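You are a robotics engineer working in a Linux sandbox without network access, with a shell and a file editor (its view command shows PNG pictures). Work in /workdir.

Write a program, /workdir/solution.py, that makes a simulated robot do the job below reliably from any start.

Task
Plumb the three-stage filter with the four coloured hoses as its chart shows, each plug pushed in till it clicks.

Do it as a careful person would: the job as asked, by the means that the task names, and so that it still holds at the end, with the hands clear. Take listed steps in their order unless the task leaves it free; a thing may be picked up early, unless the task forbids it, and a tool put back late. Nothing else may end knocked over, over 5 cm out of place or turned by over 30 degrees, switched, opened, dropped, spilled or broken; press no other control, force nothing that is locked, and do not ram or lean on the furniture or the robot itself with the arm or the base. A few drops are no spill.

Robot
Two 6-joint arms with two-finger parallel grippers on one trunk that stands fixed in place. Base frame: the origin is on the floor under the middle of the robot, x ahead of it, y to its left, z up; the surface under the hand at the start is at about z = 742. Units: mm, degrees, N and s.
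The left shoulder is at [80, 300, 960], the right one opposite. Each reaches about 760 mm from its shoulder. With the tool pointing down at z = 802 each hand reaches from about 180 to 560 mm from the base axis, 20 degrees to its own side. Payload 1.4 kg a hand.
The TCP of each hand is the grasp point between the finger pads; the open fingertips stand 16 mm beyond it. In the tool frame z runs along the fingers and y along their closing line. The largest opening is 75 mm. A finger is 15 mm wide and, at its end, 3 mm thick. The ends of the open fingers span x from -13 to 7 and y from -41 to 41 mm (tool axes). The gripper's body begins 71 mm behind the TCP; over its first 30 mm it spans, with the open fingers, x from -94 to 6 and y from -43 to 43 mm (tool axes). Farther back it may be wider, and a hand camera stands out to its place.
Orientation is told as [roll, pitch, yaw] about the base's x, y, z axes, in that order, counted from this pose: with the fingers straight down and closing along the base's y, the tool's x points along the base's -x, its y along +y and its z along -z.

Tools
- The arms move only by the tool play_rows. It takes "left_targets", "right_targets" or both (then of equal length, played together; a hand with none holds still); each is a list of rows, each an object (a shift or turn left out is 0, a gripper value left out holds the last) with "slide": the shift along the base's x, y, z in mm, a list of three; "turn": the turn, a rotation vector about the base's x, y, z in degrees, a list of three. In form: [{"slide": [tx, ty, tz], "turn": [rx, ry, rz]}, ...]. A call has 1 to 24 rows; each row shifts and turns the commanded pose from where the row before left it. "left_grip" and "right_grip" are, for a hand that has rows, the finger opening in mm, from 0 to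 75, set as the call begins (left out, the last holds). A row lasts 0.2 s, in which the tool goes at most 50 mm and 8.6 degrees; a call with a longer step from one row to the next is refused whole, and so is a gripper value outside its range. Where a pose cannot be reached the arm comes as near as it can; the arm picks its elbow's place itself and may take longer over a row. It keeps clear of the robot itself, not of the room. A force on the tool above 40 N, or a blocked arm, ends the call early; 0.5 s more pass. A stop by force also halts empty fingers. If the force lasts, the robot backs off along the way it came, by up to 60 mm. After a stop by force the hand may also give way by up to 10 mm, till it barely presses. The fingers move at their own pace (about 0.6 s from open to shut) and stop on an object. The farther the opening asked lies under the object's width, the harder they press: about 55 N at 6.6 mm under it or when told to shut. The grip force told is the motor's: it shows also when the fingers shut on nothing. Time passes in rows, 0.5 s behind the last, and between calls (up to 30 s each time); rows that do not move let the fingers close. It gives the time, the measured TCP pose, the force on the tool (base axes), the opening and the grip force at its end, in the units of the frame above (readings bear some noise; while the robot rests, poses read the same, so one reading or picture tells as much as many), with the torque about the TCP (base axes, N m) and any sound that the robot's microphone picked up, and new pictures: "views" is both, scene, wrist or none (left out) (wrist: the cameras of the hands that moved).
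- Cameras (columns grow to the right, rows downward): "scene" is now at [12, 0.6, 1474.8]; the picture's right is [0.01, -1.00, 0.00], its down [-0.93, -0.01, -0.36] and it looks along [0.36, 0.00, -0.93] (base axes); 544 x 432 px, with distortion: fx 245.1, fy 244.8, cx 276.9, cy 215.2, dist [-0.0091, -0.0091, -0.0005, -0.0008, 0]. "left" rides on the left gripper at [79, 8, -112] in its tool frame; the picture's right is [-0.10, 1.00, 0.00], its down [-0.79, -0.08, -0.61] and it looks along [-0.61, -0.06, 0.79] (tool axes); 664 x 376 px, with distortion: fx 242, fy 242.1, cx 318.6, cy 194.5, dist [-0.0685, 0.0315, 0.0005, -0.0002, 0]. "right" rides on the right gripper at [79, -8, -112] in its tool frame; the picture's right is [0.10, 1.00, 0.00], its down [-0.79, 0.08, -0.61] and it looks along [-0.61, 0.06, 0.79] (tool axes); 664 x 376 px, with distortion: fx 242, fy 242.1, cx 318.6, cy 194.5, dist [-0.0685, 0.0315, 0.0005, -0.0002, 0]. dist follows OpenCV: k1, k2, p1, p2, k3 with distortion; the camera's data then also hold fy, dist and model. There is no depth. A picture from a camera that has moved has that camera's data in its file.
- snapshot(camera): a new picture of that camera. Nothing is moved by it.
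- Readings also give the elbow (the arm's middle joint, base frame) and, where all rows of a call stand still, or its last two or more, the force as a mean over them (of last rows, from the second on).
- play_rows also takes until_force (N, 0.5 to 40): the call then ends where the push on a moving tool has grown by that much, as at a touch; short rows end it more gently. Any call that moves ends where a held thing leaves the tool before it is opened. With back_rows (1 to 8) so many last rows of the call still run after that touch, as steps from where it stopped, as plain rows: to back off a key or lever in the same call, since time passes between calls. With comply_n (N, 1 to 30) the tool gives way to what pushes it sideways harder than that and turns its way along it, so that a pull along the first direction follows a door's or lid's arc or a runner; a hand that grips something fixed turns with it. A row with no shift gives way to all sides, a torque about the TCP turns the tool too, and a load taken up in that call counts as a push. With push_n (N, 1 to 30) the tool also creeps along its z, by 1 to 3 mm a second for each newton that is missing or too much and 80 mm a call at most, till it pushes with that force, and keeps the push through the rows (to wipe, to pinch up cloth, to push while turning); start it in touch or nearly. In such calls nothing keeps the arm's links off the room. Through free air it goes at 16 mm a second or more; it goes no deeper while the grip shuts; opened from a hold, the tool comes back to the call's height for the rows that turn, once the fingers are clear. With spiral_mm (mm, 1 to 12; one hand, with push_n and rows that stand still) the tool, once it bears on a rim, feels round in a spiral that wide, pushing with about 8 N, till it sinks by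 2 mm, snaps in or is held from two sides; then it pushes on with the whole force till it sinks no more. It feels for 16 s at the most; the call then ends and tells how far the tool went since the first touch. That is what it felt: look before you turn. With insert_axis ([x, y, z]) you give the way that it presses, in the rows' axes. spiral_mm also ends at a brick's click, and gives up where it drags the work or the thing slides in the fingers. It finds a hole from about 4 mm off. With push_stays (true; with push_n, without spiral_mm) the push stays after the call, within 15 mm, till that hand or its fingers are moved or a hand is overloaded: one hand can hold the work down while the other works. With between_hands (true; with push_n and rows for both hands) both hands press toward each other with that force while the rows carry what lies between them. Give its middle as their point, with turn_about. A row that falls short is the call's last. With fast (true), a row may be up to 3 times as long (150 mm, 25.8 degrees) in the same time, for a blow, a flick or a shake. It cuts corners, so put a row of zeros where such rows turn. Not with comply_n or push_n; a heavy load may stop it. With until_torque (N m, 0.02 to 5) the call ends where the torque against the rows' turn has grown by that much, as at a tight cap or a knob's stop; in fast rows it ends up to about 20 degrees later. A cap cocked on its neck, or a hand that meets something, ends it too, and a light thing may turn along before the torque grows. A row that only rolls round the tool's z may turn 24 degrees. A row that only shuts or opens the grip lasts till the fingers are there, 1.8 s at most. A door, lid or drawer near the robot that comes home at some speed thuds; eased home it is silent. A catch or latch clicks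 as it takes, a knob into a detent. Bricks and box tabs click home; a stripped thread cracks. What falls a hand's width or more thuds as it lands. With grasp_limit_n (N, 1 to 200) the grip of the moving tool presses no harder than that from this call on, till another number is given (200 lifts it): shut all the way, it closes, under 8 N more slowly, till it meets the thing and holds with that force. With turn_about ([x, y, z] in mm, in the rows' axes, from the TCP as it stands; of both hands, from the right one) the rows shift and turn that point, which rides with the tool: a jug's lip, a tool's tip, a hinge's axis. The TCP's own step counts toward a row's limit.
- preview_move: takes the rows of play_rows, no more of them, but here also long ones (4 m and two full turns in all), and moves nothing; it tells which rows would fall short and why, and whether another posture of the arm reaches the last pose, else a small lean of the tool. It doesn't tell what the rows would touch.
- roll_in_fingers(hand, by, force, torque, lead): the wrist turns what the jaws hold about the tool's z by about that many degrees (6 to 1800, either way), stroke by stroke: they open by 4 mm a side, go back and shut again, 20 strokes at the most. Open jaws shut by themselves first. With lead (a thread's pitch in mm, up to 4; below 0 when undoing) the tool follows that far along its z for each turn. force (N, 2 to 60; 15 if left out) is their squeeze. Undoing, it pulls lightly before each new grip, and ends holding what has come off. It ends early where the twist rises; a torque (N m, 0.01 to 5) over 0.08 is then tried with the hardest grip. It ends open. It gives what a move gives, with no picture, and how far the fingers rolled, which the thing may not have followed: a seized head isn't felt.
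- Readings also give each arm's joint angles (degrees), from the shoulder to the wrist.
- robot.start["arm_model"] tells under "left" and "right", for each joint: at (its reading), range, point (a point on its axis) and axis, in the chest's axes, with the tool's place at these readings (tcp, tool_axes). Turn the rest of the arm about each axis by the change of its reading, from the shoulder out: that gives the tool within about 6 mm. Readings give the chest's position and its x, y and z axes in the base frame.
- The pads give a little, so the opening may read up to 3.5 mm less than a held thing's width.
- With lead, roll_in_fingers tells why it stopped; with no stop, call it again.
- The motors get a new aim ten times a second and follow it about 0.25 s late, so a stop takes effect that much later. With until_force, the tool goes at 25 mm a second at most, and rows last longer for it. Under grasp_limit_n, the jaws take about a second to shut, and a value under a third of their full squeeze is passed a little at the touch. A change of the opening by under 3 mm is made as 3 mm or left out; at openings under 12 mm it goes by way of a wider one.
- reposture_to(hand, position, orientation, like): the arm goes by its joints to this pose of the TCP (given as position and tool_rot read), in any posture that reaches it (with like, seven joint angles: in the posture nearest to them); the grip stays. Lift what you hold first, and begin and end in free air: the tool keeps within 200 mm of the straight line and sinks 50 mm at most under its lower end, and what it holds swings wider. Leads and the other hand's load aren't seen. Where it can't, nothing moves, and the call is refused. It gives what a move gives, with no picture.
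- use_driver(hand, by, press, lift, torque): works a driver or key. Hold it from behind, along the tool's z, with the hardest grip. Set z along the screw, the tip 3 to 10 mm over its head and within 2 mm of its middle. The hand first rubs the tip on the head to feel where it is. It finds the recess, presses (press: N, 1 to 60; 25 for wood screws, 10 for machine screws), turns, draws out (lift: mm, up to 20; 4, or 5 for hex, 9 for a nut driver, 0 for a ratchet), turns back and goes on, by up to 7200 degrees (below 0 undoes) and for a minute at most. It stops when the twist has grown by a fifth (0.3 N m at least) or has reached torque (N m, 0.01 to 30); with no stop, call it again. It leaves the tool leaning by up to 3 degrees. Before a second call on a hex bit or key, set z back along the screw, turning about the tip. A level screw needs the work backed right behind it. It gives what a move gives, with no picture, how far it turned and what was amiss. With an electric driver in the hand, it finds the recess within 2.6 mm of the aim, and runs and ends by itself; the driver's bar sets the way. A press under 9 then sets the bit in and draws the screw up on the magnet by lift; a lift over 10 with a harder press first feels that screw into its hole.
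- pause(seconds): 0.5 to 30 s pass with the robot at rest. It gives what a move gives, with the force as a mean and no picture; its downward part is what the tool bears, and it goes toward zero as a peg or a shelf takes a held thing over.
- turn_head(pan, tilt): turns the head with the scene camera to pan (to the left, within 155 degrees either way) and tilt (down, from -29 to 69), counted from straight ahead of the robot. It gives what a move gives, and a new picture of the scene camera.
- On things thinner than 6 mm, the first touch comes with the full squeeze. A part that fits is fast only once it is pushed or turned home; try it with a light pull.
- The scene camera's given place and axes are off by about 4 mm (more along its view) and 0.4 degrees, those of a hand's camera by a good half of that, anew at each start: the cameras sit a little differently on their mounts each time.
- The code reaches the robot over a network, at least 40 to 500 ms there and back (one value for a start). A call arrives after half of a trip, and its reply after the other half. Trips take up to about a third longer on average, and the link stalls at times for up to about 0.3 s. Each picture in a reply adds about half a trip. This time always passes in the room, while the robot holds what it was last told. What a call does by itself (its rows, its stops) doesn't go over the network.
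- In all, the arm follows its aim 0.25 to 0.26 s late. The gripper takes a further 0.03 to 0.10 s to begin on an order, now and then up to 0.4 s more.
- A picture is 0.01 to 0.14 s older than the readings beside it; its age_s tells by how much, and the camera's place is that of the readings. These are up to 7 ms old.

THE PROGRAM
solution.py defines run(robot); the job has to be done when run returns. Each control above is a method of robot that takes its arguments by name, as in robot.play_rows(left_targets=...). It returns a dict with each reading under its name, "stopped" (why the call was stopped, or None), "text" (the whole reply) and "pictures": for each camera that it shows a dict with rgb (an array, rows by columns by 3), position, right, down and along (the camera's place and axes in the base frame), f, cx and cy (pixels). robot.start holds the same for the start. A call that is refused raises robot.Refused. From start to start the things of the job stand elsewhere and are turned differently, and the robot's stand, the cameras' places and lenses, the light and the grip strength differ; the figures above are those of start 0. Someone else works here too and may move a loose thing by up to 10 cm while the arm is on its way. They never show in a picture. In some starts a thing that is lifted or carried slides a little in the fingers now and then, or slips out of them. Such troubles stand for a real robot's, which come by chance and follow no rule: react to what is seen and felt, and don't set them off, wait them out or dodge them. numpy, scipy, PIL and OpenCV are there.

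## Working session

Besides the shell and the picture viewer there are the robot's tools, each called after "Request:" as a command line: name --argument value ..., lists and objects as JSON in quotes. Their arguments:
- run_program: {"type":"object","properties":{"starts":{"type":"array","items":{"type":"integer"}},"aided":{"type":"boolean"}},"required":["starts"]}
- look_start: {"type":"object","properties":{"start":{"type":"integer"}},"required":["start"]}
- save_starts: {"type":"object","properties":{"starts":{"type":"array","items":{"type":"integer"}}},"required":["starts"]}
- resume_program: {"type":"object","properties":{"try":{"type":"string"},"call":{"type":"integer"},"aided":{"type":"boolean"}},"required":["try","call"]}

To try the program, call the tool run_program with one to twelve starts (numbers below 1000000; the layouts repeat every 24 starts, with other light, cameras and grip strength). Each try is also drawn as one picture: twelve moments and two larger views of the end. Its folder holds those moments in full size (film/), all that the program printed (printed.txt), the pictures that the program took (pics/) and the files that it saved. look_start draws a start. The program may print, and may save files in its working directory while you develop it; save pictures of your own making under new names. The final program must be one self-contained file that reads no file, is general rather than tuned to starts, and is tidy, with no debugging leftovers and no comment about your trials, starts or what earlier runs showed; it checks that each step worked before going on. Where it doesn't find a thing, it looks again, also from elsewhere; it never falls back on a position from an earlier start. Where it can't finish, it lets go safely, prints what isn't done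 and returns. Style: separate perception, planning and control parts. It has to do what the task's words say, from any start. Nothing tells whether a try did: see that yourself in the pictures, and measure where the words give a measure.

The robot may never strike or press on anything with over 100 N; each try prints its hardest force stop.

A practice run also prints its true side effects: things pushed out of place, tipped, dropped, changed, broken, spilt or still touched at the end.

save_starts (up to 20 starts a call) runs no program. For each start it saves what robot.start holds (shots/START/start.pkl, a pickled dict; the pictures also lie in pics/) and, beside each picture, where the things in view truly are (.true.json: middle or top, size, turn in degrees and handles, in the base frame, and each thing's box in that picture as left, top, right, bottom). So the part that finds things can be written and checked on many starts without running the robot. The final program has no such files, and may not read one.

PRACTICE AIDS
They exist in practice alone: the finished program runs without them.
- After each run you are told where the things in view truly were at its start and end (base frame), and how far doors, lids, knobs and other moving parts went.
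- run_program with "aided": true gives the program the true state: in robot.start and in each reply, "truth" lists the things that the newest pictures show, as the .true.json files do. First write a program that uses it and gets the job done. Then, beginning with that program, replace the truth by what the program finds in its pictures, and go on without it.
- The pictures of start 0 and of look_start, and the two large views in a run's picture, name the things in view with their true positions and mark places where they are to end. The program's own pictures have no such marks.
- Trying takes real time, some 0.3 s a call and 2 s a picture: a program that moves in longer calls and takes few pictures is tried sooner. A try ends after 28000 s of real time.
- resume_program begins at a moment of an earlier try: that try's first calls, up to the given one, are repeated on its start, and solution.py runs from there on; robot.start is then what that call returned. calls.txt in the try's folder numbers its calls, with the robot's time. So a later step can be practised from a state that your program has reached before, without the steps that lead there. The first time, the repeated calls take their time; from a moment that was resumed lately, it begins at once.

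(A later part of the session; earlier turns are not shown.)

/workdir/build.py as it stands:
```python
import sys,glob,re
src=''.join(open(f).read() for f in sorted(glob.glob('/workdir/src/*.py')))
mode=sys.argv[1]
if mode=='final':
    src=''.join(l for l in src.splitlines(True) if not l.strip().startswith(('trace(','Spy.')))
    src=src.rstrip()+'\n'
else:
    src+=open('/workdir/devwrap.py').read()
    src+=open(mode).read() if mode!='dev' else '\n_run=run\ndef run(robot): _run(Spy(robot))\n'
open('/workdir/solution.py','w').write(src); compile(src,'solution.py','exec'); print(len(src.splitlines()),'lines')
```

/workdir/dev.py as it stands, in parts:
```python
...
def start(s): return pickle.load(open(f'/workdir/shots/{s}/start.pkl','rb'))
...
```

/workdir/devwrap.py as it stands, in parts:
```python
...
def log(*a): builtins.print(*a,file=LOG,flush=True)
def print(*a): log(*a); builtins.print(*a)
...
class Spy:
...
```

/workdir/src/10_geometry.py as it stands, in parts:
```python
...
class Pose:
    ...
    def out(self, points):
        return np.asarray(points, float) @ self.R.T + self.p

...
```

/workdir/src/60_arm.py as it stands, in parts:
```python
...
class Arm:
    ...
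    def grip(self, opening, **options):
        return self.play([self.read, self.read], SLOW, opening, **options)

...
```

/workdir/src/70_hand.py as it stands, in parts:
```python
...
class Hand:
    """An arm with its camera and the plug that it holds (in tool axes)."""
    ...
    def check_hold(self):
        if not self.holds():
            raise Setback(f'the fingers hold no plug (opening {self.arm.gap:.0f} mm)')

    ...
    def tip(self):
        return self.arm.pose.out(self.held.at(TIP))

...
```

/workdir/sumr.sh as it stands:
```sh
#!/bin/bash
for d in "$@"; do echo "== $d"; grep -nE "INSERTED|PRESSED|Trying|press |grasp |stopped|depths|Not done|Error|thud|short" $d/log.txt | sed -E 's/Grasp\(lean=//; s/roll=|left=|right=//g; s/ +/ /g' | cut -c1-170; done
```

```bash
cd /workdir && n=$(grep -n "Trying" runs/018_start37/log.txt | head -1 | cut -d: -f1); sed -n "$((n-32)),$((n+28))p" runs/018_start37/log.txt | cut -c1-230
```

```text
329 None snapshot left [([375.0, 257.0, 754.0], 158.0, 64), ([460.0, 137.0, 870.0], 90.0, 88)] 
    look True 11 [  2.2   1.9 -19.3] [ 1.9  6.1 -0.6]
    held [-30.8   0.3  28.5] [-84.6   0.7  53.4] -0.11 [464.  130.9 871.2] yaw 0.9 rise 1.0 sc 0.64 tip [  8.  127.2   2.1]
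330 550.2 l 15 [444.4, 128.6, 897.1] [-2.6, -38.4, 2.4] F [-9.7, 1.0, -0.2] gap 14.4 59.9   
    press 17 15.81 
331 554.5 l 18 [444.7, 128.4, 897.6] [-2.5, -38.2, 2.4] F [-4.7, -1.7, 4.0] gap 14.4 60.2   
    press 22 16.06 
332 559.3 l 20 [445.0, 128.2, 897.3] [-2.6, -38.2, 2.7] F [-9.4, 0.6, 2.4] gap 14.4 59.9   
    press 26 16.36 
333 561.6 l 20 [446.4, 127.3, 895.8] [-3.1, -38.2, 2.6] F [0.3, -1.2, -3.3] gap 14.4 59.9 stopped in row 8 (left hand): the arm was blocked; the commanded pose is now the measured one snap 
    press 28.5 17.69 snap
334 562.5 l 1 [446.4, 127.0, 895.6] [-3.1, -38.9, 2.4] F [0.2, -2.7, 3.0] gap 14.4 60.4   
335 563.6 l 1 [449.3, 128.9, 897.0] [-2.3, -40.0, 2.6] F [2.7, -2.4, 1.0] gap 32.3 0.1   
336 564.9 l 3 [444.9, 131.9, 934.3] [-1.8, -40.2, 2.1] F [-1.5, 0.4, -1.8] gap 32.3 0.1   
    INSERTED 1 True
337 566.9 l 6 [329.8, 227.2, 949.4] [-2.3, -24.7, 1.8] F [0.1, -0.4, -0.2] gap 74.8 0.1   
338 None snapshot left [([380.0, 257.0, 754.0], 159.0, 66), ([466.0, 137.0, 869.0], 90.0, 90)] 
    look True 11 [  1.8   1.2 -13.7] [ 0.8  5.7 -0. ]
    survey [384.5 251.1 754.7] yaw 53.1 rise -25.4 sc 0.90
    room (np.float64(35.0), np.float64(35.0))
    grasp 0.6 left [ -94.1  247.  -114.8] yaw 53.2 rise -25.4 sc 0.90 Grasp(lean=28, roll=0, left=19.0, right=19.0)
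339 570.3 l 8 [372.1, 242.4, 936.7] [-5.3, -5.5, 52.7] F [-3.8, 0.6, -2.1] gap 37.8 0.1   
340 571.8 l 4 [377.3, 240.9, 840.9] [-5.2, -5.3, 54.3] F [0.5, 0.4, 1.1] gap 37.8 0.3   
341 573.4 l 4 [372.7, 239.2, 811.1] [-4.7, -5.3, 53.6] F [-2.4, 0.4, 0.3] gap 37.8 0.1   
342 None snapshot left [([380.0, 257.0, 754.0], 159.0, 66), ([466.0, 137.0, 869.0], 90.0, 90)] 
    look False 0 [  1.8   1.2 -13.7] [ 0.8  5.7 -0. ]
    hover [379.5 251.8 754.5] yaw 54.3 rise -30.5 sc 0.61 [379.5 251.8 754.6] yaw 54.3 rise -30.8 sc 0.95
    off [ 1.4 -2.6 27.8] 0.0
343 576.2 l 8 [373.8, 242.2, 784.5] [-5.4, -0.6, 54.3] F [-0.2, 0.8, 2.0] gap 37.8 0.1   
    down [2.5 0.4 1.2] 1.23
344 577.1 l 1 [372.4, 242.1, 784.9] [-5.1, -0.4, 54.3] F [-0.5, 0.6, 0.5] gap 37.8 0.1   
345 578.4 l 1 [371.9, 242.0, 785.1] [-5.1, -0.1, 54.4] F [-1.6, -1.3, -0.5] gap 0.0 46.2   
Trying again: the fingers hold no plug (opening 0 mm).
346 579.6 l 1 [372.5, 242.1, 785.9] [-5.1, -0.2, 54.0] F [0.4, 0.0, 1.2] gap 32.1 0.0   
347 580.9 l 3 [364.2, 242.2, 821.8] [-4.7, 0.1, 54.0] F [-0.6, -0.1, -1.4] gap 32.1 0.1   
348 584.0 l 12 [409.1, 161.7, 955.5] [-1.9, -30.5, 1.2] F [0.7, -0.6, 1.4] gap 74.8 0.0   
349 None snapshot left [([385.0, 256.0, 754.0], 157.0, 65), ([466.0, 137.0, 869.0], 90.0, 90)] 
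    look True 13 [  3.    5.6 -15. ] [1.8 5.7 0.2]
    depths {0: [0.0], 1: [13.5]}
350 587.9 l 13 [257.3, 512.7, 996.6] [-5.2, -28.8, 41.8] F [0.1, -2.1, -1.5] gap 74.8 0.1   
351 None snapshot scene [([385.0, 256.0, 754.0], 157.0, 65), ([466.0, 137.0, 869.0], 90.0, 90)] 
    places {'red': [-84.0, 246.0]}
352 591.0 l 10 [322.9, 247.6, 939.5] [-2.5, -23.2, 0.9] F [-3.2, 0.3, -1.9] gap 74.8 0.2   
353 None snapshot left [([385.0, 256.0, 754.0], 157.0, 65), ([466.0, 137.0, 869.0], 90.0, 90)] 
    look True 11 [  1.6  -0.1 -12.8] [0.2 5.9 0.2]
    survey [389.7 250.2 754.3] yaw 49.5 rise -25.9 sc 1.10
    room (np.float64(35.0), np.float64(35.0))
    grasp 0.66 left [ -88.8  246.1 -115.2] yaw 49.6 rise -25.9 sc 1.10 Grasp(lean=35, roll=10, left=16.0, right=19.0)
354 594.5 l 8 [380.2, 237.4, 938.3] [-13.9, -12.0, 55.2] F [-2.9, 0.5, -1.3] gap 34.9 0.1   
355 596.0 l 4 [382.5, 241.1, 839.4] [-14.4, -11.8, 56.4] F [0.1, -1.1, 2.2] gap 34.9 0.1   
356 597.5 l 4 [379.7, 239.0, 809.4] [-14.3, -11.9, 56.2] F [1.4, -0.7, 0.6] gap 34.9 0.1   
357 None snapshot left [([385.0, 256.0, 754.0], 157.0, 65), ([466.0, 137.0, 869.0], 90.0, 90)] 
    look True 4 [ 2.9 -4.8 -9.1] [-0.3  7.1  1.1]
    hover [387.1 248.7 755.2] yaw 52.7 rise -27.9 sc 0.72 [387.1 248.7 755.2] yaw 52.7 rise -27.9 sc 0.98
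    both [387.4 249.  755.2] yaw 51.9 rise -28.8 sc 0.83
    off [ 2.6 -4.8 30.3] 0.0
358 600.4 l 8 [376.1, 244.2, 778.8] [-14.3, -9.7, 57.5] F [-2.9, -1.0, 1.2] gap 34.9 0.1   
    down [-1.   0.4 -0.3] -0.26
359 601.3 l 1 [375.3, 244.2, 779.1] [-14.1, -9.5, 57.4] F [-0.5, -0.2, -0.4] gap 34.9 0.1   
360 602.4 l 1 [375.2, 243.8, 779.1] [-14.0, -9.5, 57.4] F [-0.7, 0.6, -0.1] gap 14.4 60.3   
361 604.0 l 4 [373.2, 245.4, 820.6] [-13.8, -9.4, 57.4] F [0.2, 0.0, -2.7] gap 14.4 59.6   
```

```bash
cd /workdir && cat > moved.py <<'E'
import sys,re,ast,numpy as np
for d in sys.argv[1:]:
    last=None; worked=set(); out=[]
    for l in open(d+'/log.txt'):
        s=l.strip()
        if s.startswith('places'):
            p=ast.literal_eval(s[7:])
            if last:
                for c in p:
                    if c in last and c not in worked and np.hypot(*np.subtract(p[c],last[c]))>18: out.append((c,last[c],p[c]))
            last=p; worked=set()
        elif s.startswith('plan'): worked.add(re.search(r"\('(\w+)'",s)[1])
        elif s.startswith('unhook'): worked.add(s.split()[1])
    print(d[5:],out)
E
python moved.py runs/017_start* runs/018_start*; ls runs/018_start37; head -c 600 runs/018_start37/calls.txt; python held.py runs/018_start* | tail -15 | cut -c1-200
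```

```text
017_start0 []
017_start11 []
017_start12 []
017_start19 []
017_start8 [('green', [-80.0, -220.0], [-176.0, -158.0]), ('green', [-177.0, -156.0], [-80.0, -220.0])]
017_start9 []
018_start26 []
018_start27 []
018_start29 []
018_start30 []
018_start31 []
018_start34 []
018_start37 []
018_start38 []
018_start39 []
018_start40 []
calls.txt
film
film.png
log.txt
pics
printed.txt
solution.py
1 2.7 s play_rows
2 5.5 s play_rows
3 5.7 s snapshot
4 6.1 s snapshot
5 9.8 s play_rows
6 10.0 s snapshot
7 12.1 s play_rows
8 12.3 s snapshot
9 14.2 s play_rows
10 14.4 s snapshot
11 16.6 s play_rows
12 18.4 s play_rows
13 19.9 s play_rows
14 20.1 s snapshot
15 22.3 s play_rows
16 22.5 s snapshot
17 25.4 s play_rows
18 26.4 s play_rows
19 27.5 s play_rows
20 29.0 s play_rows
21 29.2 s snapshot
22 35.0 s play_rows
23 37.3 s play_rows
24 40.4 s play_rows
25 41.8 s play_rows
26 42.0 s snapshot
27 43.9 s play_rows
28 45.0 s play_rows
29 46.4 s play_rows
30 49.2 s play_rows
31 49.4 s snapshot
32 5runs/018_start34 56
102:+4 106:+4 176:+4 256:+4 258:+5 260:+5 267:+5 292:+4 294:+7 337:+5 362:-5
[-2.525 -1.1    1.25   2.325  4.8  ]
runs/018_start37 62
92:+5 226:+4 228:+5 230:+5 268:+4 270:+5 272:+5 281:+4 315:+6 362:-4
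[-2.075 -0.275  1.3    2.65   4.8  ]
runs/018_start38 79
80:+6 86:+6 92:+5 94:+5 102:+6 104:+6 107:+4 109:+4 113:+6 116:+6 119:+4 218:+5 268:+4 270:+4 272:+5 286:+4 291:+5 313:+4 315:+4 330:+4 384:-6 391:-4
[-3.03 -0.7   1.1   3.55  5.72]
runs/018_start39 61
76:+4 78:+4 80:+6 167:+6 198:-4 243:+4 326:+4 353:-4 365:+4 368:+5
[-3.   0.8  1.6  2.6  4.2]
runs/018_start40 61
84:+5 185:+4 260:+5 262:+4 326:+4 355:+5
[-2.2 -1.1  1.   2.6  4.4]
```

```bash
cd /workdir && cat > e7.py <<'E'

# dev only: lose the plug at chosen moments to exercise the recovery code
_run=run
def run(robot):
    spy=Spy(robot)
    key=int(abs(robot.start['left_position'][0])*10+abs(robot.start['right_position'][0])*10)
    rng=np.random.default_rng(key)
    picks=set(rng.choice(np.arange(2,11),3,replace=False).tolist()); log('faults at picks',picks)
    state=dict(n=0,when=None)
    pick,bring,line_up=Hand.pick,Hand.bring,Hand.line_up
    def lose(h,where):
        log('FAULT',where,h.colour,np.round(h.tip())); h.arm.grip(24); h.arm.grip(0); state['when']=None
    def pick2(h,*a):
        pick(h,*a); state['n']+=1
        state['when']=str(rng.choice(['low','mid','high','port'])) if state['n'] in picks else None
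        if state['when']=='low': lose(h,'low')
    def bring2(h,*places,**k):
        if state['when']=='mid':
            bring(h,places[0],**k); lose(h,'mid')
        bring(h,*places,**k)
        if state['when']=='high': lose(h,'high'); h.check_hold()
    def line2(h,*a):
        line_up(h,*a)
        if state['when']=='port': lose(h,'port')
    Hand.pick,Hand.bring,Hand.line_up=pick2,bring2,line2
    _run(spy)
E
python build.py e7.py; cat src/00_head.py src/10_geometry.py src/20_model.py
```

```text
1896 lines
"""Plumb the three-stage filter with the four coloured hoses as its chart shows."""

import heapq
import itertools
from collections import Counter, namedtuple

import cv2
import numpy as np
from scipy.optimize import least_squares
from scipy.spatial import cKDTree
from scipy.spatial.transform import Rotation

# ---------------------------------------------------------------- geometry

X, Y, Z = np.eye(3)
TOOL_DOWN = np.diag([-1.0, 1.0, -1.0])


def unit_vector(v):
    v = np.asarray(v, float)
    return v / max(np.linalg.norm(v), 1e-9)


def turn(rotvec):
    """Rotation matrix of a rotation vector in degrees."""
    return Rotation.from_rotvec(rotvec, degrees=True).as_matrix()


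def turn_between(start, end):
    """Rotation vector (degrees) that takes one set of axes to another."""
    return Rotation.from_matrix(end @ start.T).as_rotvec(degrees=True)


def heading(yaw, rise=0.0):
    a, b = np.radians([yaw, rise])
    return np.array([np.cos(a) * np.cos(b), np.sin(a) * np.cos(b), np.sin(b)])


def angles_of(direction):
    """Yaw and rise of a direction, in degrees."""
    return (np.degrees(np.arctan2(direction[1], direction[0])),
            np.degrees(np.arcsin(np.clip(direction[2], -1, 1))))


def hand_axes(yaw=0.0, lean=0.0, roll=0.0):
    """Tool axes with the fingers leaning ahead from the vertical, then rolled
    about the heading (positive: the wrist goes to the left), then yawed."""
    return turn(Z * yaw) @ turn(-X * roll) @ turn(-Y * lean) @ TOOL_DOWN


class Pose:
    """A place and a set of axes (the columns of R)."""

    def __init__(self, p, R):
        self.p, self.R = np.asarray(p, float), np.asarray(R, float)

    def __matmul__(self, other):
        return Pose(self.out(other.p), self.R @ other.R)

    def inverse(self):
        return Pose(-self.R.T @ self.p, self.R.T)

    def out(self, points):
        return np.asarray(points, float) @ self.R.T + self.p

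    def into(self, points):
        return (np.asarray(points, float) - self.p) @ self.R

    def moved(self, shift=(0, 0, 0), rotvec=(0, 0, 0)):
        return Pose(self.p + shift, turn(rotvec) @ self.R)

    def toward(self, other, part):
        return self.moved(part * (other.p - self.p), part * turn_between(self.R, other.R))

# ---------------------------------------------------------------- what the things look like
# The filter's frame: origin on the front faces, in the middle of the row of
# ports; x into the filter, y to the left, z up.

PORT_Y = (190, 127, 83, 22, -22, -83, -127, -190)
PORT_HEIGHT = 127.5
TABLE_Z = -PORT_HEIGHT
HEAD_TOP, LID_LABEL_X = 30, 19
FILTER_REACH, HOSE_FIELD = 620, 480
STAGES = (('SEDIMENT', 'blue', 105), ('CARBON', 'green', 0), ('SOFTENER', 'purple', -105))
CANISTER_X, CANISTER_R = 36.0, 29.6
HOSE_COLOURS = ('red', 'yellow', 'green', 'blue')
HUES = dict(red=1, yellow=46, green=131, blue=217, purple=286)

# A plug's outline as (place along its axis from its middle, radius).
BODY = ((-22.5, 4.8), (-17.0, 8.0), (8.7, 8.0), (9.5, 7.2))
STEM = ((9.5, 4.0), (20.0, 4.0), (22.5, 2.6))
REAR, SHOULDER, TIP = BODY[0][0], BODY[-1][0], STEM[-1][0]
BODY_R, HOSE_R = 8.0, 3.0
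GRASP_AT = -12

# The gripper in tool axes: its housing, and a finger from its inner face outward.
HOUSING = np.array([(x, y, z) for x in (-94, 8) for y in (-43, 43) for z in (-90, -64)]
                   + [(x, y, -130) for x in (-80, -8) for y in (-25, 25)], float)
FINGER = np.array([(6, 0, 16), (6, 3, 16), (-13, 0, 16), (-13, 3, 16), (8, 21, -47), (6, 24, -64),
                   (6, 0, -64), (-84, 0, -64), (-84, 22, -64)], float)


def gripper_parts(gap):
    """Corner points of the gripper's convex parts, in tool axes."""
    left = FINGER + Y * gap / 2
    return [HOUSING, left, left * (1, -1, 1)]


LETTER_WIDTH = dict(I=28, N=72, O=78, U=72, T=61, M=83, A=72, S=67, W=94, H=72, E=67, R=72, D=72,
                    C=72, B=72, F=61)
MARK_STEP = 0.3


def lettering(word, width, height, stroke):
    """A word in bold capitals as ink (0 to 1), drawn to fill width by height mm."""
    cells = []
    for letter in word:
        sheet = np.zeros((260, 260), np.uint8)
        cv2.putText(sheet, letter, (40, 200), cv2.FONT_HERSHEY_SIMPLEX, 6, 255, int(150 * stroke))
        if letter == '1':
            cv2.line(sheet, (70, 200), (142, 200), 255, int(130 * stroke))
        rows, columns = np.nonzero(sheet)
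        ink = sheet[rows.min():rows.max() + 1, columns.min():columns.max() + 1]
        cell = LETTER_WIDTH.get(letter, 56)
        bearing = 1 if letter in 'AWT' else 4 if letter in 'OSC' else 7
        ink = cv2.resize(ink, (cell - 2 * bearing, 70), interpolation=cv2.INTER_AREA)
        cells.append(np.pad(ink, ((0, 0), (bearing, bearing))))
    line = np.hstack(cells)
    columns = np.nonzero(line.any(axis=0))[0]
    size = (round(width / MARK_STEP), round(height / MARK_STEP))
    return cv2.resize(line[:, columns[0]:columns[-1] + 1], size, interpolation=cv2.INTER_AREA) / 255.0


def ring(inner, outer):
    side = np.arange(-outer, outer + MARK_STEP / 2, MARK_STEP)
    radius = np.hypot(*np.meshgrid(side - side.mean(), side - side.mean()))
    return ((radius >= inner) & (radius <= outer)).astype(float)


class Mark:
    """A printed mark on the filter: sample points in its frame and their brightness."""

    def __init__(self, name, ink, margin, y, z, on_canister=False, coarse=True):
        ink = np.pad(ink, round(margin / MARK_STEP))
        across, up = np.meshgrid(*[MARK_STEP * ((n - 1) / 2 - np.arange(n)) for n in ink.shape[::-1]])
        across, up = across.ravel(), up.ravel()
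        depth = np.zeros_like(across)
        if on_canister:
            depth = CANISTER_X - CANISTER_R * np.cos(across / CANISTER_R)
            across = CANISTER_R * np.sin(across / CANISTER_R)
        self.name, self.coarse, self.on_canister = name, coarse, on_canister
        self.centre = np.array([depth.min(), y, z])
        self.points = np.c_[depth, y + across, z + up]
        self.ink = ink.ravel()


def filter_marks():
    marks = [Mark('mains', lettering('MAINS', 39, 8.6, 0.2), 2, PORT_Y[0], 20.2),
             Mark('washer', lettering('WASHER', 39, 6.4, 0.2), 2, PORT_Y[7] + 0.7, 20.1)]
    for port, y in enumerate(PORT_Y):
        if port in (0, 7):
            marks.append(Mark(port, -ring(0, 4.2), 5, y, 0))
        else:
            marks.append(Mark(port, ring(4.4, 5.6), 3, y, 0, coarse=False))
            word, width, shift = ('IN', 14, 0) if port % 2 else ('OUT', 29, 0.2)
            marks.append(Mark(f'{word}{port}', lettering(word, width, 10.2, 0.2), 3.5, y + shift, 19.9))
    for number, (word, _, y) in enumerate(STAGES, 1):
        height = 7.5 if len(word) < 7 else 6
        marks.append(Mark(f'digit{number}', lettering(str(number), 12.5, 17, 0.2), 2.4, y + 0.2, -64.9, True))
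        marks.append(Mark(word, lettering(word, 46, height, 0.2), 3, y + 0.2, -82.7, True))
    return marks


def rings(profile):
    around = np.linspace(0, 2 * np.pi, 28, endpoint=False)
    return np.array([(s, r * np.cos(a), r * np.sin(a)) for s, r in profile for a in around])


BODY_POINTS, STEM_POINTS = rings(BODY), rings(STEM)
NECK_POINTS = rings(((REAR - 14, HOSE_R), (REAR, HOSE_R)))
HOSE_START_POINTS = rings(((REAR - 25, HOSE_R + 2.5), (REAR, HOSE_R + 1)))


class Plug:
    """A plug's middle and the direction of its stem."""

    def __init__(self, centre, direction, score=0.0):
        self.centre, self.direction, self.score = np.asarray(centre, float), unit_vector(direction), score

    def at(self, along):
        return self.centre + along * self.direction

    def frame(self):
        side = unit_vector(np.cross(Z if abs(self.direction[2]) < 0.98 else X, self.direction))
        return Pose(self.centre, np.c_[self.direction, side, np.cross(self.direction, side)])

    def carried(self, pose):
        """The same plug in the frame that this pose leads out to."""
        return Plug(pose.out(self.centre), pose.R @ self.direction, self.score)

    def lowest(self):
        rise = self.direction[2]
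        return self.centre[2] + min(s * rise - r * np.sqrt(1 - rise ** 2) for s, r in BODY + STEM)
```

Request:
run_program --starts '[25,28,41,42,50,55]' --aided true

```text
start 25: the program ran to its end; ended at 783 s after 514 calls; force stops 0; side effects: none; picture: runs/019_start25/film.png
truly, at the start (base frame, mm): red hose middle [303.0, -163.0, 746.0]; red hose plug middle [386.0, -107.0, 749.0], turned 106.0 degrees; red hose plug middle [406.0, -164.0, 749.0], turned 106.0 degrees; yellow hose middle [299.0, 89.0, 746.0]; yellow hose plug middle [398.0, 108.0, 749.0], turned 83.0 degrees; yellow hose plug middle [392.0, 48.0, 749.0], turned 84.0 degrees; green hose middle [261.0, -245.0, 746.0]; green hose plug middle [360.0, -225.0, 749.0], turned 85.0 degrees; green hose plug middle [356.0, -276.0, 749.0], turned 88.0 degrees; blue hose middle [307.0, -32.0, 746.0]; blue hose plug middle [405.0, -6.0, 749.0], turned 87.0 degrees; blue hose plug middle [402.0, -66.0, 749.0], turned 88.0 degrees; scaled disc middle [365.0, -475.0, 750.0], turned -90.0 degrees; short divider middle [615.0, 413.0, 771.0], turned 0.0 degrees; long divider middle [615.0, 447.0, 771.0], turned 0.0 degrees; short divider middle [615.0, 481.0, 771.0], turned 0.0 degrees
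truly, at the end (base frame, mm): red hose middle [371.0, 68.0, 858.0]; red hose plug middle [466.0, 100.0, 869.0], turned 89.0 degrees; red hose plug middle [466.0, 37.0, 869.0], turned 90.0 degrees; yellow hose middle [370.0, -38.0, 859.0]; yellow hose plug middle [466.0, -7.0, 869.0], turned 90.0 degrees; yellow hose plug middle [466.0, -68.0, 870.0], turned 90.0 degrees; green hose middle [371.0, -141.0, 859.0]; green hose plug middle [466.0, -112.0, 869.0], turned 90.0 degrees; green hose plug middle [466.0, -173.0, 870.0], turned 90.0 degrees; blue hose middle [370.0, -247.0, 858.0]; blue hose plug middle [466.0, -217.0, 869.0], turned 90.0 degrees; blue hose plug middle [466.0, -280.0, 869.0], turned 91.0 degrees; knurled nut middle [425.0, -605.0, 890.0], turned -90.0 degrees; spray guard middle [425.0, -605.0, 872.0], turned -90.0 degrees; black disc middle [425.0, -605.0, 868.0], turned -90.0 degrees; scaled disc middle [365.0, -475.0, 750.0], turned -90.0 degrees
Trying again: the fingers hold no plug (opening 0 mm).
Trying again: the fingers hold no plug (opening 0 mm).
Trying again: the fingers hold no plug (opening 0 mm).
Trying again: the second yellow plug lies where it cannot be grasped.
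Trying again: the second yellow plug lies where it cannot be grasped.

start 28: the program ran to its end; ended at 795 s after 437 calls; force stops 0; side effects: none; picture: runs/019_start28/film.png
truly, at the start (base frame, mm): red hose middle [316.0, -59.0, 746.0]; red hose plug middle [410.0, -22.0, 749.0], turned 95.0 degrees; red hose plug middle [414.0, -82.0, 749.0], turned 95.0 degrees; yellow hose middle [248.0, 174.0, 746.0]; yellow hose plug middle [343.0, 210.0, 749.0], turned 93.0 degrees; yellow hose plug middle [346.0, 150.0, 749.0], turned 93.0 degrees; green hose middle [312.0, -261.0, 746.0]; green hose plug middle [375.0, -182.0, 749.0], turned 124.0 degrees; green hose plug middle [409.0, -232.0, 749.0], turned 124.0 degrees; blue hose middle [261.0, 37.0, 746.0]; blue hose plug middle [352.0, 80.0, 749.0], turned 98.0 degrees; blue hose plug middle [360.0, 21.0, 749.0], turned 98.0 degrees; scaled disc middle [365.0, -375.0, 750.0], turned -90.0 degrees; knurled nut middle [425.0, -505.0, 890.0], turned -90.0 degrees; spray guard middle [425.0, -505.0, 872.0], turned -90.0 degrees; black disc middle [425.0, -505.0, 868.0], turned -90.0 degrees
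truly, at the end (base frame, mm): red hose middle [371.0, 168.0, 859.0]; red hose plug middle [466.0, 200.0, 870.0], turned 90.0 degrees; red hose plug middle [466.0, 137.0, 869.0], turned 90.0 degrees; yellow hose middle [370.0, 62.0, 860.0]; yellow hose plug middle [466.0, 93.0, 870.0], turned 90.0 degrees; yellow hose plug middle [466.0, 32.0, 869.0], turned 90.0 degrees; green hose middle [371.0, -43.0, 858.0]; green hose plug middle [466.0, -12.0, 870.0], turned 90.0 degrees; green hose plug middle [466.0, -73.0, 869.0], turned 90.0 degrees; blue hose middle [370.0, -148.0, 860.0]; blue hose plug middle [466.0, -117.0, 869.0], turned 90.0 degrees; blue hose plug middle [466.0, -180.0, 870.0], turned 90.0 degrees; knurled nut middle [425.0, -505.0, 890.0], turned -90.0 degrees; spray guard middle [425.0, -505.0, 872.0], turned -90.0 degrees; black disc middle [425.0, -505.0, 868.0], turned -90.0 degrees; scrap tray middle [335.0, -650.0, 756.0], turned -90.0 degrees
Trying again: the fingers hold no plug (opening 0 mm).
Trying again: the fingers hold no plug (opening 0 mm).
Trying again: the fingers hold no plug (opening 0 mm).

start 41: the program ran to its end; ended at 858 s after 530 calls; force stops 0; side effects: none; picture: runs/019_start41/film.png
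truly, at the start (base frame, mm): red hose middle [301.0, 72.0, 746.0]; red hose plug middle [402.0, 77.0, 749.0], turned 76.0 degrees; red hose plug middle [387.0, 19.0, 749.0], turned 76.0 degrees; yellow hose middle [294.0, 264.0, 746.0]; yellow hose plug middle [379.0, 318.0, 749.0], turned 105.0 degrees; yellow hose plug middle [395.0, 260.0, 749.0], turned 105.0 degrees; green hose middle [310.0, -57.0, 746.0]; green hose plug middle [409.0, -37.0, 749.0], turned 84.0 degrees; green hose plug middle [403.0, -97.0, 749.0], turned 84.0 degrees; blue hose middle [289.0, 166.0, 746.0]; blue hose plug middle [382.0, 205.0, 749.0], turned 95.0 degrees; blue hose plug middle [388.0, 145.0, 749.0], turned 95.0 degrees; knurled nut middle [425.0, -405.0, 890.0], turned -90.0 degrees; spray guard middle [425.0, -405.0, 872.0], turned -90.0 degrees; black disc middle [425.0, -405.0, 868.0], turned -90.0 degrees; scaled disc middle [365.0, -275.0, 750.0], turned -90.0 degrees
truly, at the end (base frame, mm): red hose middle [371.0, 268.0, 857.0]; red hose plug middle [466.0, 300.0, 869.0], turned 89.0 degrees; red hose plug middle [466.0, 237.0, 869.0], turned 90.0 degrees; yellow hose middle [370.0, 161.0, 860.0]; yellow hose plug middle [466.0, 193.0, 870.0], turned 91.0 degrees; yellow hose plug middle [466.0, 132.0, 870.0], turned 90.0 degrees; green hose middle [370.0, 56.0, 860.0]; green hose plug middle [466.0, 88.0, 870.0], turned 91.0 degrees; green hose plug middle [466.0, 27.0, 869.0], turned 90.0 degrees; blue hose middle [371.0, -49.0, 857.0]; blue hose plug middle [466.0, -17.0, 869.0], turned 90.0 degrees; blue hose plug middle [466.0, -80.0, 869.0], turned 91.0 degrees; knurled nut middle [425.0, -405.0, 890.0], turned -90.0 degrees; spray guard middle [425.0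, -405.0, 872.0], turned -90.0 degrees; black disc middle [425.0, -405.0, 868.0], turned -90.0 degrees; scrap tray middle [335.0, -550.0, 756.0], turned -90.0 degrees
Trying again: the fingers hold no plug (opening 0 mm).
Trying again: the fingers hold no plug (opening 0 mm).
Trying again: the second green plug lies where it cannot be grasped.
Trying again: the second green plug lies where it cannot be grasped.
Trying again: the second green plug lies where it cannot be grasped.
Trying again: the fingers hold no plug (opening 0 mm).

start 42: the program ran to its end; ended at 867 s after 569 calls; force stops 0; side effects: none; picture: runs/019_start42/film.png
truly, at the start (base frame, mm): red hose middle [280.0, -28.0, 746.0]; red hose plug middle [381.0, -21.0, 749.0], turned 76.0 degrees; red hose plug middle [367.0, -80.0, 749.0], turned 76.0 degrees; yellow hose middle [320.0, 249.0, 746.0]; yellow hose plug middle [421.0, 251.0, 749.0], turned 74.0 degrees; yellow hose plug middle [405.0, 194.0, 749.0], turned 74.0 degrees; green hose middle [295.0, -198.0, 746.0]; green hose plug middle [374.0, -134.0, 749.0], turned 112.0 degrees; green hose plug middle [396.0, -190.0, 749.0], turned 112.0 degrees; blue hose middle [283.0, 54.0, 746.0]; blue hose plug middle [376.0, 93.0, 749.0], turned 96.0 degrees; blue hose plug middle [382.0, 34.0, 749.0], turned 96.0 degrees; scaled disc middle [365.0, -375.0, 750.0], turned -90.0 degrees; spray guard middle [425.0, -505.0, 872.0], turned -90.0 degrees; black disc middle [425.0, -505.0, 868.0], turned -90.0 degrees; short divider middle [615.0, 513.0, 771.0], turned 0.0 degrees
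truly, at the end (base frame, mm): red hose middle [371.0, 168.0, 859.0]; red hose plug middle [466.0, 200.0, 870.0], turned 90.0 degrees; red hose plug middle [466.0, 137.0, 869.0], turned 90.0 degrees; yellow hose middle [370.0, 62.0, 861.0]; yellow hose plug middle [466.0, 93.0, 870.0], turned 91.0 degrees; yellow hose plug middle [466.0, 32.0, 869.0], turned 90.0 degrees; green hose middle [371.0, -43.0, 858.0]; green hose plug middle [466.0, -12.0, 870.0], turned 90.0 degrees; green hose plug middle [466.0, -73.0, 869.0], turned 90.0 degrees; blue hose middle [370.0, -149.0, 858.0]; blue hose plug middle [466.0, -117.0, 869.0], turned 90.0 degrees; blue hose plug middle [466.0, -180.0, 869.0], turned 90.0 degrees; knurled nut middle [425.0, -505.0, 890.0], turned -90.0 degrees; spray guard middle [425.0, -505.0, 872.0], turned -90.0 degrees; black disc middle [425.0, -505.0, 868.0], turned -90.0 degrees; scaled disc middle [365.0, -375.0, 750.0], turned -90.0 degrees
Trying again: the plug is no longer where it was seen.
Trying again: the plug is no longer where it was seen.
Trying again: the plug is no longer where it was seen.
Trying again: the fingers hold no plug (opening 0 mm).
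Trying again: the fingers hold no plug (opening 0 mm).
Trying again: the second green plug lies where it cannot be grasped.
Trying again: the second green plug lies where it cannot be grasped.
Trying again: the second green plug lies where it cannot be grasped.

start 50: the program ran to its end; ended at 764 s after 438 calls; force stops 0; side effects: none; picture: runs/019_start50/film.png
truly, at the start (base frame, mm): red hose middle [320.0, -53.0, 746.0]; red hose plug middle [415.0, -21.0, 749.0], turned 92.0 degrees; red hose plug middle [417.0, -81.0, 749.0], turned 92.0 degrees; yellow hose middle [291.0, 185.0, 746.0]; yellow hose plug middle [390.0, 205.0, 749.0], turned 84.0 degrees; yellow hose plug middle [384.0, 145.0, 749.0], turned 84.0 degrees; green hose middle [236.0, -143.0, 746.0]; green hose plug middle [335.0, -125.0, 749.0], turned 83.0 degrees; green hose plug middle [328.0, -184.0, 749.0], turned 83.0 degrees; blue hose middle [264.0, 43.0, 746.0]; blue hose plug middle [361.0, 73.0, 749.0], turned 90.0 degrees; blue hose plug middle [361.0, 13.0, 749.0], turned 90.0 degrees; scaled disc middle [365.0, -375.0, 750.0], turned -90.0 degrees; knurled nut middle [425.0, -505.0, 890.0], turned -90.0 degrees; spray guard middle [425.0, -505.0, 872.0], turned -90.0 degrees; black disc middle [425.0, -505.0, 868.0], turned -90.0 degrees
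truly, at the end (base frame, mm): red hose middle [370.0, 167.0, 860.0]; red hose plug middle [466.0, 200.0, 870.0], turned 91.0 degrees; red hose plug middle [466.0, 137.0, 870.0], turned 90.0 degrees; yellow hose middle [370.0, 61.0, 860.0]; yellow hose plug middle [466.0, 93.0, 870.0], turned 91.0 degrees; yellow hose plug middle [466.0, 32.0, 870.0], turned 90.0 degrees; green hose middle [370.0, -44.0, 858.0]; green hose plug middle [466.0, -12.0, 870.0], turned 91.0 degrees; green hose plug middle [466.0, -73.0, 869.0], turned 90.0 degrees; blue hose middle [371.0, -148.0, 857.0]; blue hose plug middle [466.0, -117.0, 870.0], turned 90.0 degrees; blue hose plug middle [466.0, -180.0, 869.0], turned 91.0 degrees; knurled nut middle [425.0, -505.0, 890.0], turned -90.0 degrees; spray guard middle [425.0, -505.0, 872.0], turned -90.0 degrees; black disc middle [425.0, -505.0, 868.0], turned -90.0 degrees; scrap tray middle [335.0, -650.0, 756.0], turned -90.0 degrees
Trying again: the fingers hold no plug (opening 0 mm).
Trying again: the fingers hold no plug (opening 0 mm).
Trying again: the fingers hold no plug (opening 0 mm).

start 55: the program ran to its end; ended at 1148 s after 734 calls; force stops 1, the hardest at 42 N; side effects: none; picture: runs/019_start55/film.png
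truly, at the start (base frame, mm): red hose middle [288.0, -67.0, 746.0]; red hose plug middle [389.0, -73.0, 749.0], turned 69.0 degrees; red hose plug middle [368.0, -129.0, 749.0], turned 69.0 degrees; yellow hose middle [237.0, 117.0, 746.0]; yellow hose plug middle [326.0, 167.0, 749.0], turned 102.0 degrees; yellow hose plug middle [338.0, 108.0, 749.0], turned 102.0 degrees; green hose middle [324.0, -187.0, 746.0]; green hose plug middle [425.0, -178.0, 749.0], turned 78.0 degrees; green hose plug middle [412.0, -236.0, 749.0], turned 78.0 degrees; blue hose middle [299.0, 37.0, 746.0]; blue hose plug middle [400.0, 42.0, 749.0], turned 75.0 degrees; blue hose plug middle [385.0, -16.0, 749.0], turned 76.0 degrees; scaled disc middle [365.0, -425.0, 750.0], turned -90.0 degrees; spray guard middle [425.0, -555.0, 872.0], turned -90.0 degrees; short divider middle [615.0, 463.0, 771.0], turned 0.0 degrees; long divider middle [615.0, 497.0, 771.0], turned 0.0 degrees
truly, at the end (base frame, mm): red hose middle [370.0, 118.0, 860.0]; red hose plug middle [466.0, 150.0, 870.0], turned 90.0 degrees; red hose plug middle [466.0, 87.0, 870.0], turned 90.0 degrees; yellow hose middle [369.0, 11.0, 861.0]; yellow hose plug middle [465.0, 43.0, 870.0], turned 90.0 degrees; yellow hose plug middle [466.0, -18.0, 870.0], turned 90.0 degrees; green hose middle [370.0, -93.0, 859.0]; green hose plug middle [466.0, -62.0, 870.0], turned 90.0 degrees; green hose plug middle [466.0, -123.0, 869.0], turned 90.0 degrees; blue hose middle [371.0, -198.0, 859.0]; blue hose plug middle [466.0, -167.0, 870.0], turned 90.0 degrees; blue hose plug middle [466.0, -230.0, 869.0], turned 90.0 degrees; knurled nut middle [425.0, -555.0, 890.0], turned -90.0 degrees; spray guard middle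 [425.0, -555.0, 872.0], turned -90.0 degrees; black disc middle [425.0, -555.0, 868.0], turned -90.0 degrees; scaled disc middle [365.0, -425.0, 750.0], turned -90.0 degrees
Trying again: the fingers hold no plug (opening 0 mm).
Trying again: the second green plug lies where it cannot be grasped.
Trying again: a finger came down on something.
Trying again: the second green plug lies where it cannot be grasped.
Trying again: the fingers hold no plug (opening 0 mm).
Trying again: the fingers hold no plug (opening 0 mm).
Trying again: a place is out of reach.
Trying again: a place is out of reach.
Trying again: a place is out of reach.
Trying again: a place is out of reach.
Trying again: a place is out of reach.
Trying again: a place is out of reach.
Trying again: a place is out of reach.
Trying again: a finger came down on something.
Trying again: a finger came down on something.
Trying again: a place is out of reach.
Trying again: a place is out of reach.
Trying again: a place is out of reach.
Trying again: a finger came down on something.
Trying again: a place is out of reach.
Trying again: a place is out of reach.
```

```bash
cd /workdir && grep -nE "FAULT|Trying|^    (plan|grasp|survey|unhook|INSERTED|crossings)|SHORT" runs/019_start55/log.txt | sed -E 's/Grasp\(lean=//; s/roll=|left=|right=//g; s/ +/ /g; s/F \[.*SHORT.*can: //' | cut -c1-150 | sed -n '14,110p'
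```

```text
174: survey [ 413. -267.4 754.5] yaw -41.5 rise -24.9 sc 1.10
176: grasp 1.0 right [ -70. -232.2 -115. ] yaw -41.1 rise -24.9 sc 1.10 28, -10, 19.0, 16.0)
235: INSERTED 7 True
243: crossings []
244: plan 0.13 [('green', 'right', None, 1), ('yellow', 'left', None, 1), ('red', 'left', None, 1)]
249: survey [ 376.7 -122.1 750. ] yaw -13.1 rise 0.7 sc 1.10 [390.8 -52.3 749.9] yaw -6.5 rise 0.1 sc 1.10
251: grasp 1.43 right [-107.3 -87.2 -119.5] yaw -12.7 rise 0.7 sc 1.10 35, 10, 16.0, 19.0)
305: INSERTED 5 True
309: survey [403.3 -2.9 755. ] yaw 44.0 rise -29.2 sc 1.10
311: grasp 0.39 right [ -81.6 32.2 -114.5] yaw 44.4 rise -29.2 sc 1.10 35, 10, 16.0, 19.0)
335:FAULT high green [-71. -3. 12.]
338:Trying again: the fingers hold no plug (opening 0 mm).
351: survey [440.1 -9. 754.8] yaw 25.5 rise -28.0 sc 0.85
353:Trying again: the second green plug lies where it cannot be grasped.
364: survey [440.1 -9. 754.7] yaw 26.5 rise -27.6 sc 0.88
366: grasp 10.96 right [ -44.7 26.3 -114.8] yaw 26.9 rise -27.6 sc 0.88 50, 30, 10.0, 19.0)
389:Trying again: a finger came down on something.
400: survey [440.1 -8.9 755. ] yaw 24.6 rise -28.6 sc 0.80
402:Trying again: the second green plug lies where it cannot be grasped.
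437: crossings []
438: plan 0.53 [('green', 'right', None, 1), ('yellow', 'left', None, 1), ('red', 'left', None, 1)]
443: survey [386.4 -65.3 750. ] yaw -0.4 rise 0.5 sc 1.10 [ 390.3 -120.5 750.1] yaw 2.8 rise 0.9 sc 1.09
445: grasp 1.58 right [ -93.8 -85.5 -119.4] yaw 3.2 rise 0.9 sc 1.09 35, 10, 16.0, 19.0)
463:FAULT high green [-71. -53. 117.]
466:Trying again: the fingers hold no plug (opening 0 mm).
480: crossings []
481: plan 0.94 [('green', 'right', None, 1), ('yellow', 'left', None, 1), ('red', 'left', None, 1)]
486: survey [345.2 -65.5 751.2] yaw 29.6 rise 3.8 sc 0.94 [342.2 -47.1 750.4] yaw 10.9 rise 1.8 sc 0.92
488: grasp 2.29 right [-139.3 -30.8 -118.3] yaw 30.0 rise 3.8 sc 0.94 35, 0, 10.0, 19.0)
505:FAULT high green [-71. -52. 117.]
508:Trying again: the fingers hold no plug (opening 0 mm).
522: crossings []
523: plan 1.34 [('green', 'right', None, 1), ('yellow', 'left', None, 1), ('red', 'left', None, 1)]
528: survey [338.6 -40.5 750.3] yaw 18.2 rise 1.4 sc 1.02 [343.9 -60. 750.7] yaw 38.0 rise 2.8 sc 0.95
530: grasp 2.27 right [-140.5 -25.3 -118.8] yaw 38.4 rise 2.8 sc 0.95 35, 10, 10.0, 19.0)
592: INSERTED 5 True
596: survey [399. 0.1 754.7] yaw 46.6 rise -27.9 sc 1.10
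598: grasp 0.39 right [ -85.9 35.1 -114.8] yaw 47.0 rise -27.9 sc 1.10 35, 10, 16.0, 19.0)
661: INSERTED 4 True
669: crossings []
670: plan 0.08 [('yellow', 'left', None, 1), ('red', 'left', None, 1)]
674: survey [336. 172. 753.] yaw 12.0 rise 3.8 sc 1.10 [347.7 114.2 752.6] yaw 12.1 rise 2.8 sc 1.10
676: grasp 0.0 left [-138. 148.9 -116.9] yaw 12.5 rise 2.8 sc 1.10 35, 0, 19.0, 19.0)
678:381 616.6 l 5 [320.1, 97.8, 823.8] [-2.6, -38.0, 11.5] row 5 (row 5: the arm would meet the robot's body; short by 6.0 mm and 0.0 degrees)
679:Trying again: a place is out of reach.
691: crossings []
692: plan 0.48 [('yellow', 'left', None, 1), ('red', 'left', None, 1)]
696: survey [336.5 172. 752.8] yaw 11.7 rise 3.2 sc 1.10 [348.1 114.3 752.6] yaw 11.6 rise 2.7 sc 1.10
698: grasp 0.82 left [-137.7 148.9 -116.9] yaw 12.1 rise 2.7 sc 1.10 35, 0, 19.0, 19.0)
700:393 633.9 l 5 [319.2, 94.4, 826.9] [-2.5, -38.3, 11.1] row 5 (row 5: the arm would meet the robot's body; short by 7.0 mm and 0.0 degrees)
701:Trying again: a place is out of reach.
713: crossings []
714: plan 0.88 [('yellow', 'left', None, 1), ('red', 'left', None, 1)]
718: survey [336.1 171.9 752.9] yaw 11.8 rise 3.4 sc 1.10 [347.7 114.2 752.7] yaw 11.9 rise 3.2 sc 1.10
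720: grasp 1.31 left [-138. 148.9 -116.8] yaw 12.3 rise 3.2 sc 1.10 42, 0, 19.0, 19.0)
722:405 650.6 l 4 [316.7, 95.3, 850.0] [-2.9, -45.6, 12.0] row 4 (row 4: the arm would meet the robot's body; short by 28.0 mm and 0.0 degrees)
723:Trying again: a place is out of reach.
735: crossings []
736: plan 1.19 [('yellow', 'left', 52.5, None), ('yellow', 'right', None, 1), ('red', 'left', None, 1)]
740: survey [336.1 171.9 753. ] yaw 12.0 rise 3.1 sc 1.10 [347.4 114.2 753.2] yaw 12.3 rise 4.1 sc 1.10
743: grasp 0.8 left [-138.3 148.9 -116.3] yaw 12.7 rise 4.1 sc 1.10 35, 10, 16.0, 19.0)
745:417 667.6 l 4 [316.8, 97.2, 835.2] [-15.3, -38.6, 19.0] row 4 (row 4: the arm would meet the robot's body; short by 10.0 mm and 0.0 degrees)
746:Trying again: a place is out of reach.
758: crossings []
759: plan 1.28 [('yellow', 'left', None, 1), ('red', 'left', None, 1)]
763: survey [336.1 171.9 753.1] yaw 11.6 rise 3.9 sc 1.10 [347.9 114.2 752.5] yaw 12.1 rise 3.2 sc 1.10
765: grasp 0.65 left [-137.8 148.9 -117. ] yaw 12.5 rise 3.2 sc 1.10 35, 0, 19.0, 19.0)
767:429 684.5 l 5 [319.1, 95.4, 828.6] [-3.2, -38.9, 12.1] row 5 (row 5: the arm would meet the robot's body; short by 9.0 mm and 0.0 degrees)
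768:Trying again: a place is out of reach.
780: crossings []
781: plan 1.59 [('yellow', 'left', 52.5, None), ('yellow', 'right', None, 1), ('red', 'left', None, 1)]
785: survey [336.2 171.9 752.8] yaw 11.8 rise 3.2 sc 1.10 [347.8 114.2 752.6] yaw 12.1 rise 3.1 sc 1.10
788: grasp 1.66 left [-138. 148.9 -116.9] yaw 12.5 rise 3.1 sc 1.10 35, 0, 19.0, 19.0)
790:441 701.4 l 4 [320.5, 95.6, 826.0] [-3.2, -38.7, 12.0] row 4 (row 4: the arm would meet the robot's body; short by 3.0 mm and 0.0 degrees)
791:Trying again: a place is out of reach.
803: crossings []
804: plan 1.68 [('yellow', 'left', None, 1), ('red', 'left', None, 1)]
808: survey [336.4 172. 752.8] yaw 11.8 rise 3.5 sc 1.10 [347.8 114.3 752.8] yaw 11.9 rise 3.8 sc 1.10
810: grasp 0.58 left [-137.9 149. -116.7] yaw 12.3 rise 3.8 sc 1.10 35, 10, 16.0, 19.0)
812:453 718.7 l 4 [317.7, 95.3, 834.7] [-15.6, -38.3, 19.0] row 4 (row 4: the arm would meet the robot's body; short by 8.0 mm and 0.0 degrees)
813:Trying again: a place is out of reach.
825: crossings []
826: plan 1.99 [('yellow', 'left', 52.5, None), ('yellow', 'right', None, 1), ('red', 'left', None, 1)]
830: survey [336.1 171.9 752.9] yaw 11.7 rise 2.8 sc 1.10 [347.7 114.2 752.8] yaw 12.1 rise 3.4 sc 1.10
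833: grasp 0.73 left [-138. 148.9 -116.7] yaw 12.5 rise 3.4 sc 1.10 35, 0, 19.0, 19.0)
836:466 736.7 l 4 [320.6, 96.6, 817.9] [-2.6, -38.7, 11.5] row 1 (row 1: the arm would meet the robot's body; short by 4.0 mm and 1.0 degrees)
842:468 738.1 l 4 [320.5, 96.6, 817.8] [-2.6, -38.7, 11.5] row 1 (row 1: the arm would meet the robot's body; short by 6.0 mm and 2.0 degrees)
848:470 739.5 l 4 [320.5, 96.7, 817.8] [-2.5, -38.7, 11.5] row 1 (row 1: the arm would meet the robot's body; short by 6.0 mm and 2.0 degrees)
854:472 740.9 l 14 [320.5, 96.7, 817.8] [-2.5, -38.7, 11.5] row 1 (row 1: the arm would meet the robot's body; short by 4.0 mm and 0.0 degrees)
856:Trying again: a finger came down on something.
868: crossings []
869: plan 2.08 [('yellow', 'left', None, 1), ('red', 'left', None, 1)]
873: survey [336.4 171.9 752.7] yaw 11.7 rise 3.0 sc 1.10 [347.9 114.1 752.6] yaw 12.3 rise 3.6 sc 1.10
875: grasp 1.18 left [-137.8 148.8 -116.9] yaw 12.7 rise 3.6 sc 1.10 35, -10, 19.0, 16.0)
878:485 758.9 l 4 [318.3, 94.8, 825.7] [9.6, -38.8, 4.9] row 1 (row 1: the arm would meet the robot's body; short by 6.0 mm and 1.0 degrees)
884:487 760.3 l 4 [318.3, 94.8, 825.6] [9.6, -38.8, 4.9] row 1 (row 1: the arm would meet the robot's body; short by 10.0 mm and 1.0 degrees)
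890:489 761.6 l 4 [318.3, 94.9, 825.6] [9.6, -38.8, 4.9] row 1 (row 1: the arm would meet the robot's body; short by 10.0 mm and 1.0 degrees)
```

```bash
cd /workdir && n=$(grep -n "Trying" runs/019_start42/log.txt | head -1 | cut -d: -f1); sed -n "$((n-14)),$((n+22))p" runs/019_start42/log.txt | cut -c1-200
```

```text
    room (np.float64(35.0), np.float64(35.0))
    grasp 0.0 left [ -94.4  -31.5 -118.7] yaw -13.3 rise -0.1 sc 1.10 Grasp(lean=35, roll=0, left=19.0, right=19.0)
11 14.5 l 4 [359.7, -21.5, 928.0] [-3.4, -33.1, -10.6] F [3.5, -5.0, 0.6] gap 38.1 0.1   
12 16.0 l 4 [361.4, -19.5, 823.9] [-3.5, -33.3, -10.1] F [1.6, -3.5, 0.3] gap 38.1 0.1   
13 17.4 l 4 [362.1, -18.9, 792.2] [-3.4, -33.0, -10.1] F [-1.6, 2.8, 1.4] gap 38.1 0.0   
14 None snapshot left [([381.0, -21.0, 749.0], 76.0, 90), ([367.0, -80.0, 749.0], 76.0, 90)] 
    look True 5 [ 6.9  6.4 -4.7] [ 3.  -3.8 -1.4]
    hover [367.9 -73.9 747.2] yaw -15.7 rise -0.0 sc 0.94 [382.1 -18.  748.4] yaw -14.4 rise -3.9 sc 0.63 [382.1 -18.  748.4] yaw -14.4 rise -4.0 sc 0.94
    both [392.4 -21.  742.7] yaw -14.6 rise 2.8 sc 0.96
    off [-5.6  3.8 35.8] 3.09
15 19.6 l 5 [369.0, -22.7, 786.8] [-4.6, -35.0, -10.3] F [-0.2, -1.6, 0.8] gap 38.1 0.0   
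16 None snapshot left [([381.0, -21.0, 749.0], 76.0, 90), ([367.0, -80.0, 749.0], 76.0, 90)] 
    look True 6 [ 5.5  7.4 -7.1] [ 3.3 -4.5 -2. ]
    hover [358.6 -65.  748.8] yaw -22.1 rise -4.4 sc 0.49 [376.5 -15.  748.5] yaw -14.5 rise -5.4 sc 0.42 [376.5 -15.  748.5] yaw -14.5 rise -5.4 sc 0.64
Trying again: the plug is no longer where it was seen.
17 23.1 l 11 [404.3, 162.2, 940.8] [-3.0, -19.6, 3.1] F [4.0, -0.6, 0.5] gap 75.0 0.0   
18 None snapshot left [([381.0, -21.0, 749.0], 76.0, 90), ([367.0, -80.0, 749.0], 76.0, 90)] 
    look True 19 [ 6.   3.7 -0.3] [ 2.3 -1.9 -0.9]
    depths {0: [0.0], 1: [0.0]}
19 26.5 l 13 [254.8, 514.1, 981.7] [-0.8, -22.4, 41.2] F [-1.5, -1.4, -1.4] gap 75.0 0.1   
20 None snapshot scene [([381.0, -21.0, 749.0], 76.0, 90), ([367.0, -80.0, 749.0], 76.0, 90)] 
    places {'red': [-104.0, -58.0], 'yellow': [-64.0, 218.0], 'green': [-93.0, -174.0], 'blue': [-100.0, 54.0]}
21 29.8 l 13 [290.9, 119.0, 924.5] [-2.0, 6.6, 0.6] F [-3.4, 1.9, -0.9] gap 75.0 0.0   
22 None snapshot left [([381.0, -21.0, 749.0], 76.0, 90), ([367.0, -80.0, 749.0], 76.0, 90)] 
23 32.0 l 7 [293.2, -59.5, 926.7] [-2.5, 6.9, 0.4] F [-4.8, 7.0, -2.5] gap 75.0 0.0   
24 None snapshot left [([381.0, -21.0, 749.0], 76.0, 90), ([367.0, -80.0, 749.0], 76.0, 90)] 
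    crossings []
    plan 2.71 [('red', 'left', 365, None), ('green', 'right', -52.5, None), ('blue', 'right', None, -1), ('green', 'right', None, 1), ('yellow', 'left', None, 1), ('red', 'left', None, 1)]
25 33.6 l 4 [325.0, -54.4, 923.4] [-2.5, -15.4, 2.0] F [5.6, -5.8, 0.9] gap 75.0 0.0   
26 None snapshot left [([381.0, -21.0, 749.0], 76.0, 90), ([367.0, -80.0, 749.0], 76.0, 90)] 
    look True 16 [ 8.1  2.3 -4.9] [ 2.2 -2.5 -1.2]
    survey [387.5 -21.5 750.3] yaw -13.3 rise 0.2 sc 1.10 [373.2 -79.3 750.9] yaw -13.3 rise -0.1 sc 1.10
    room (np.float64(35.0), np.float64(35.0))
    room (np.float64(35.0), np.float64(35.0))
    grasp 0.08 left [ -94.2  -31.3 -119.2] yaw -13.4 rise 0.2 sc 1.10 Grasp(lean=35, roll=0, left=19.0, right=19.0)
27 35.3 l 4 [360.0, -21.3, 930.1] [-3.3, -32.9, -10.1] F [-1.5, -0.6, -0.4] gap 38.1 0.1   
28 36.7 l 4 [364.1, -21.3, 825.6] [-3.7, -34.2, -10.3] F [-0.9, 0.0, 3.2] gap 38.1 0.0   
```

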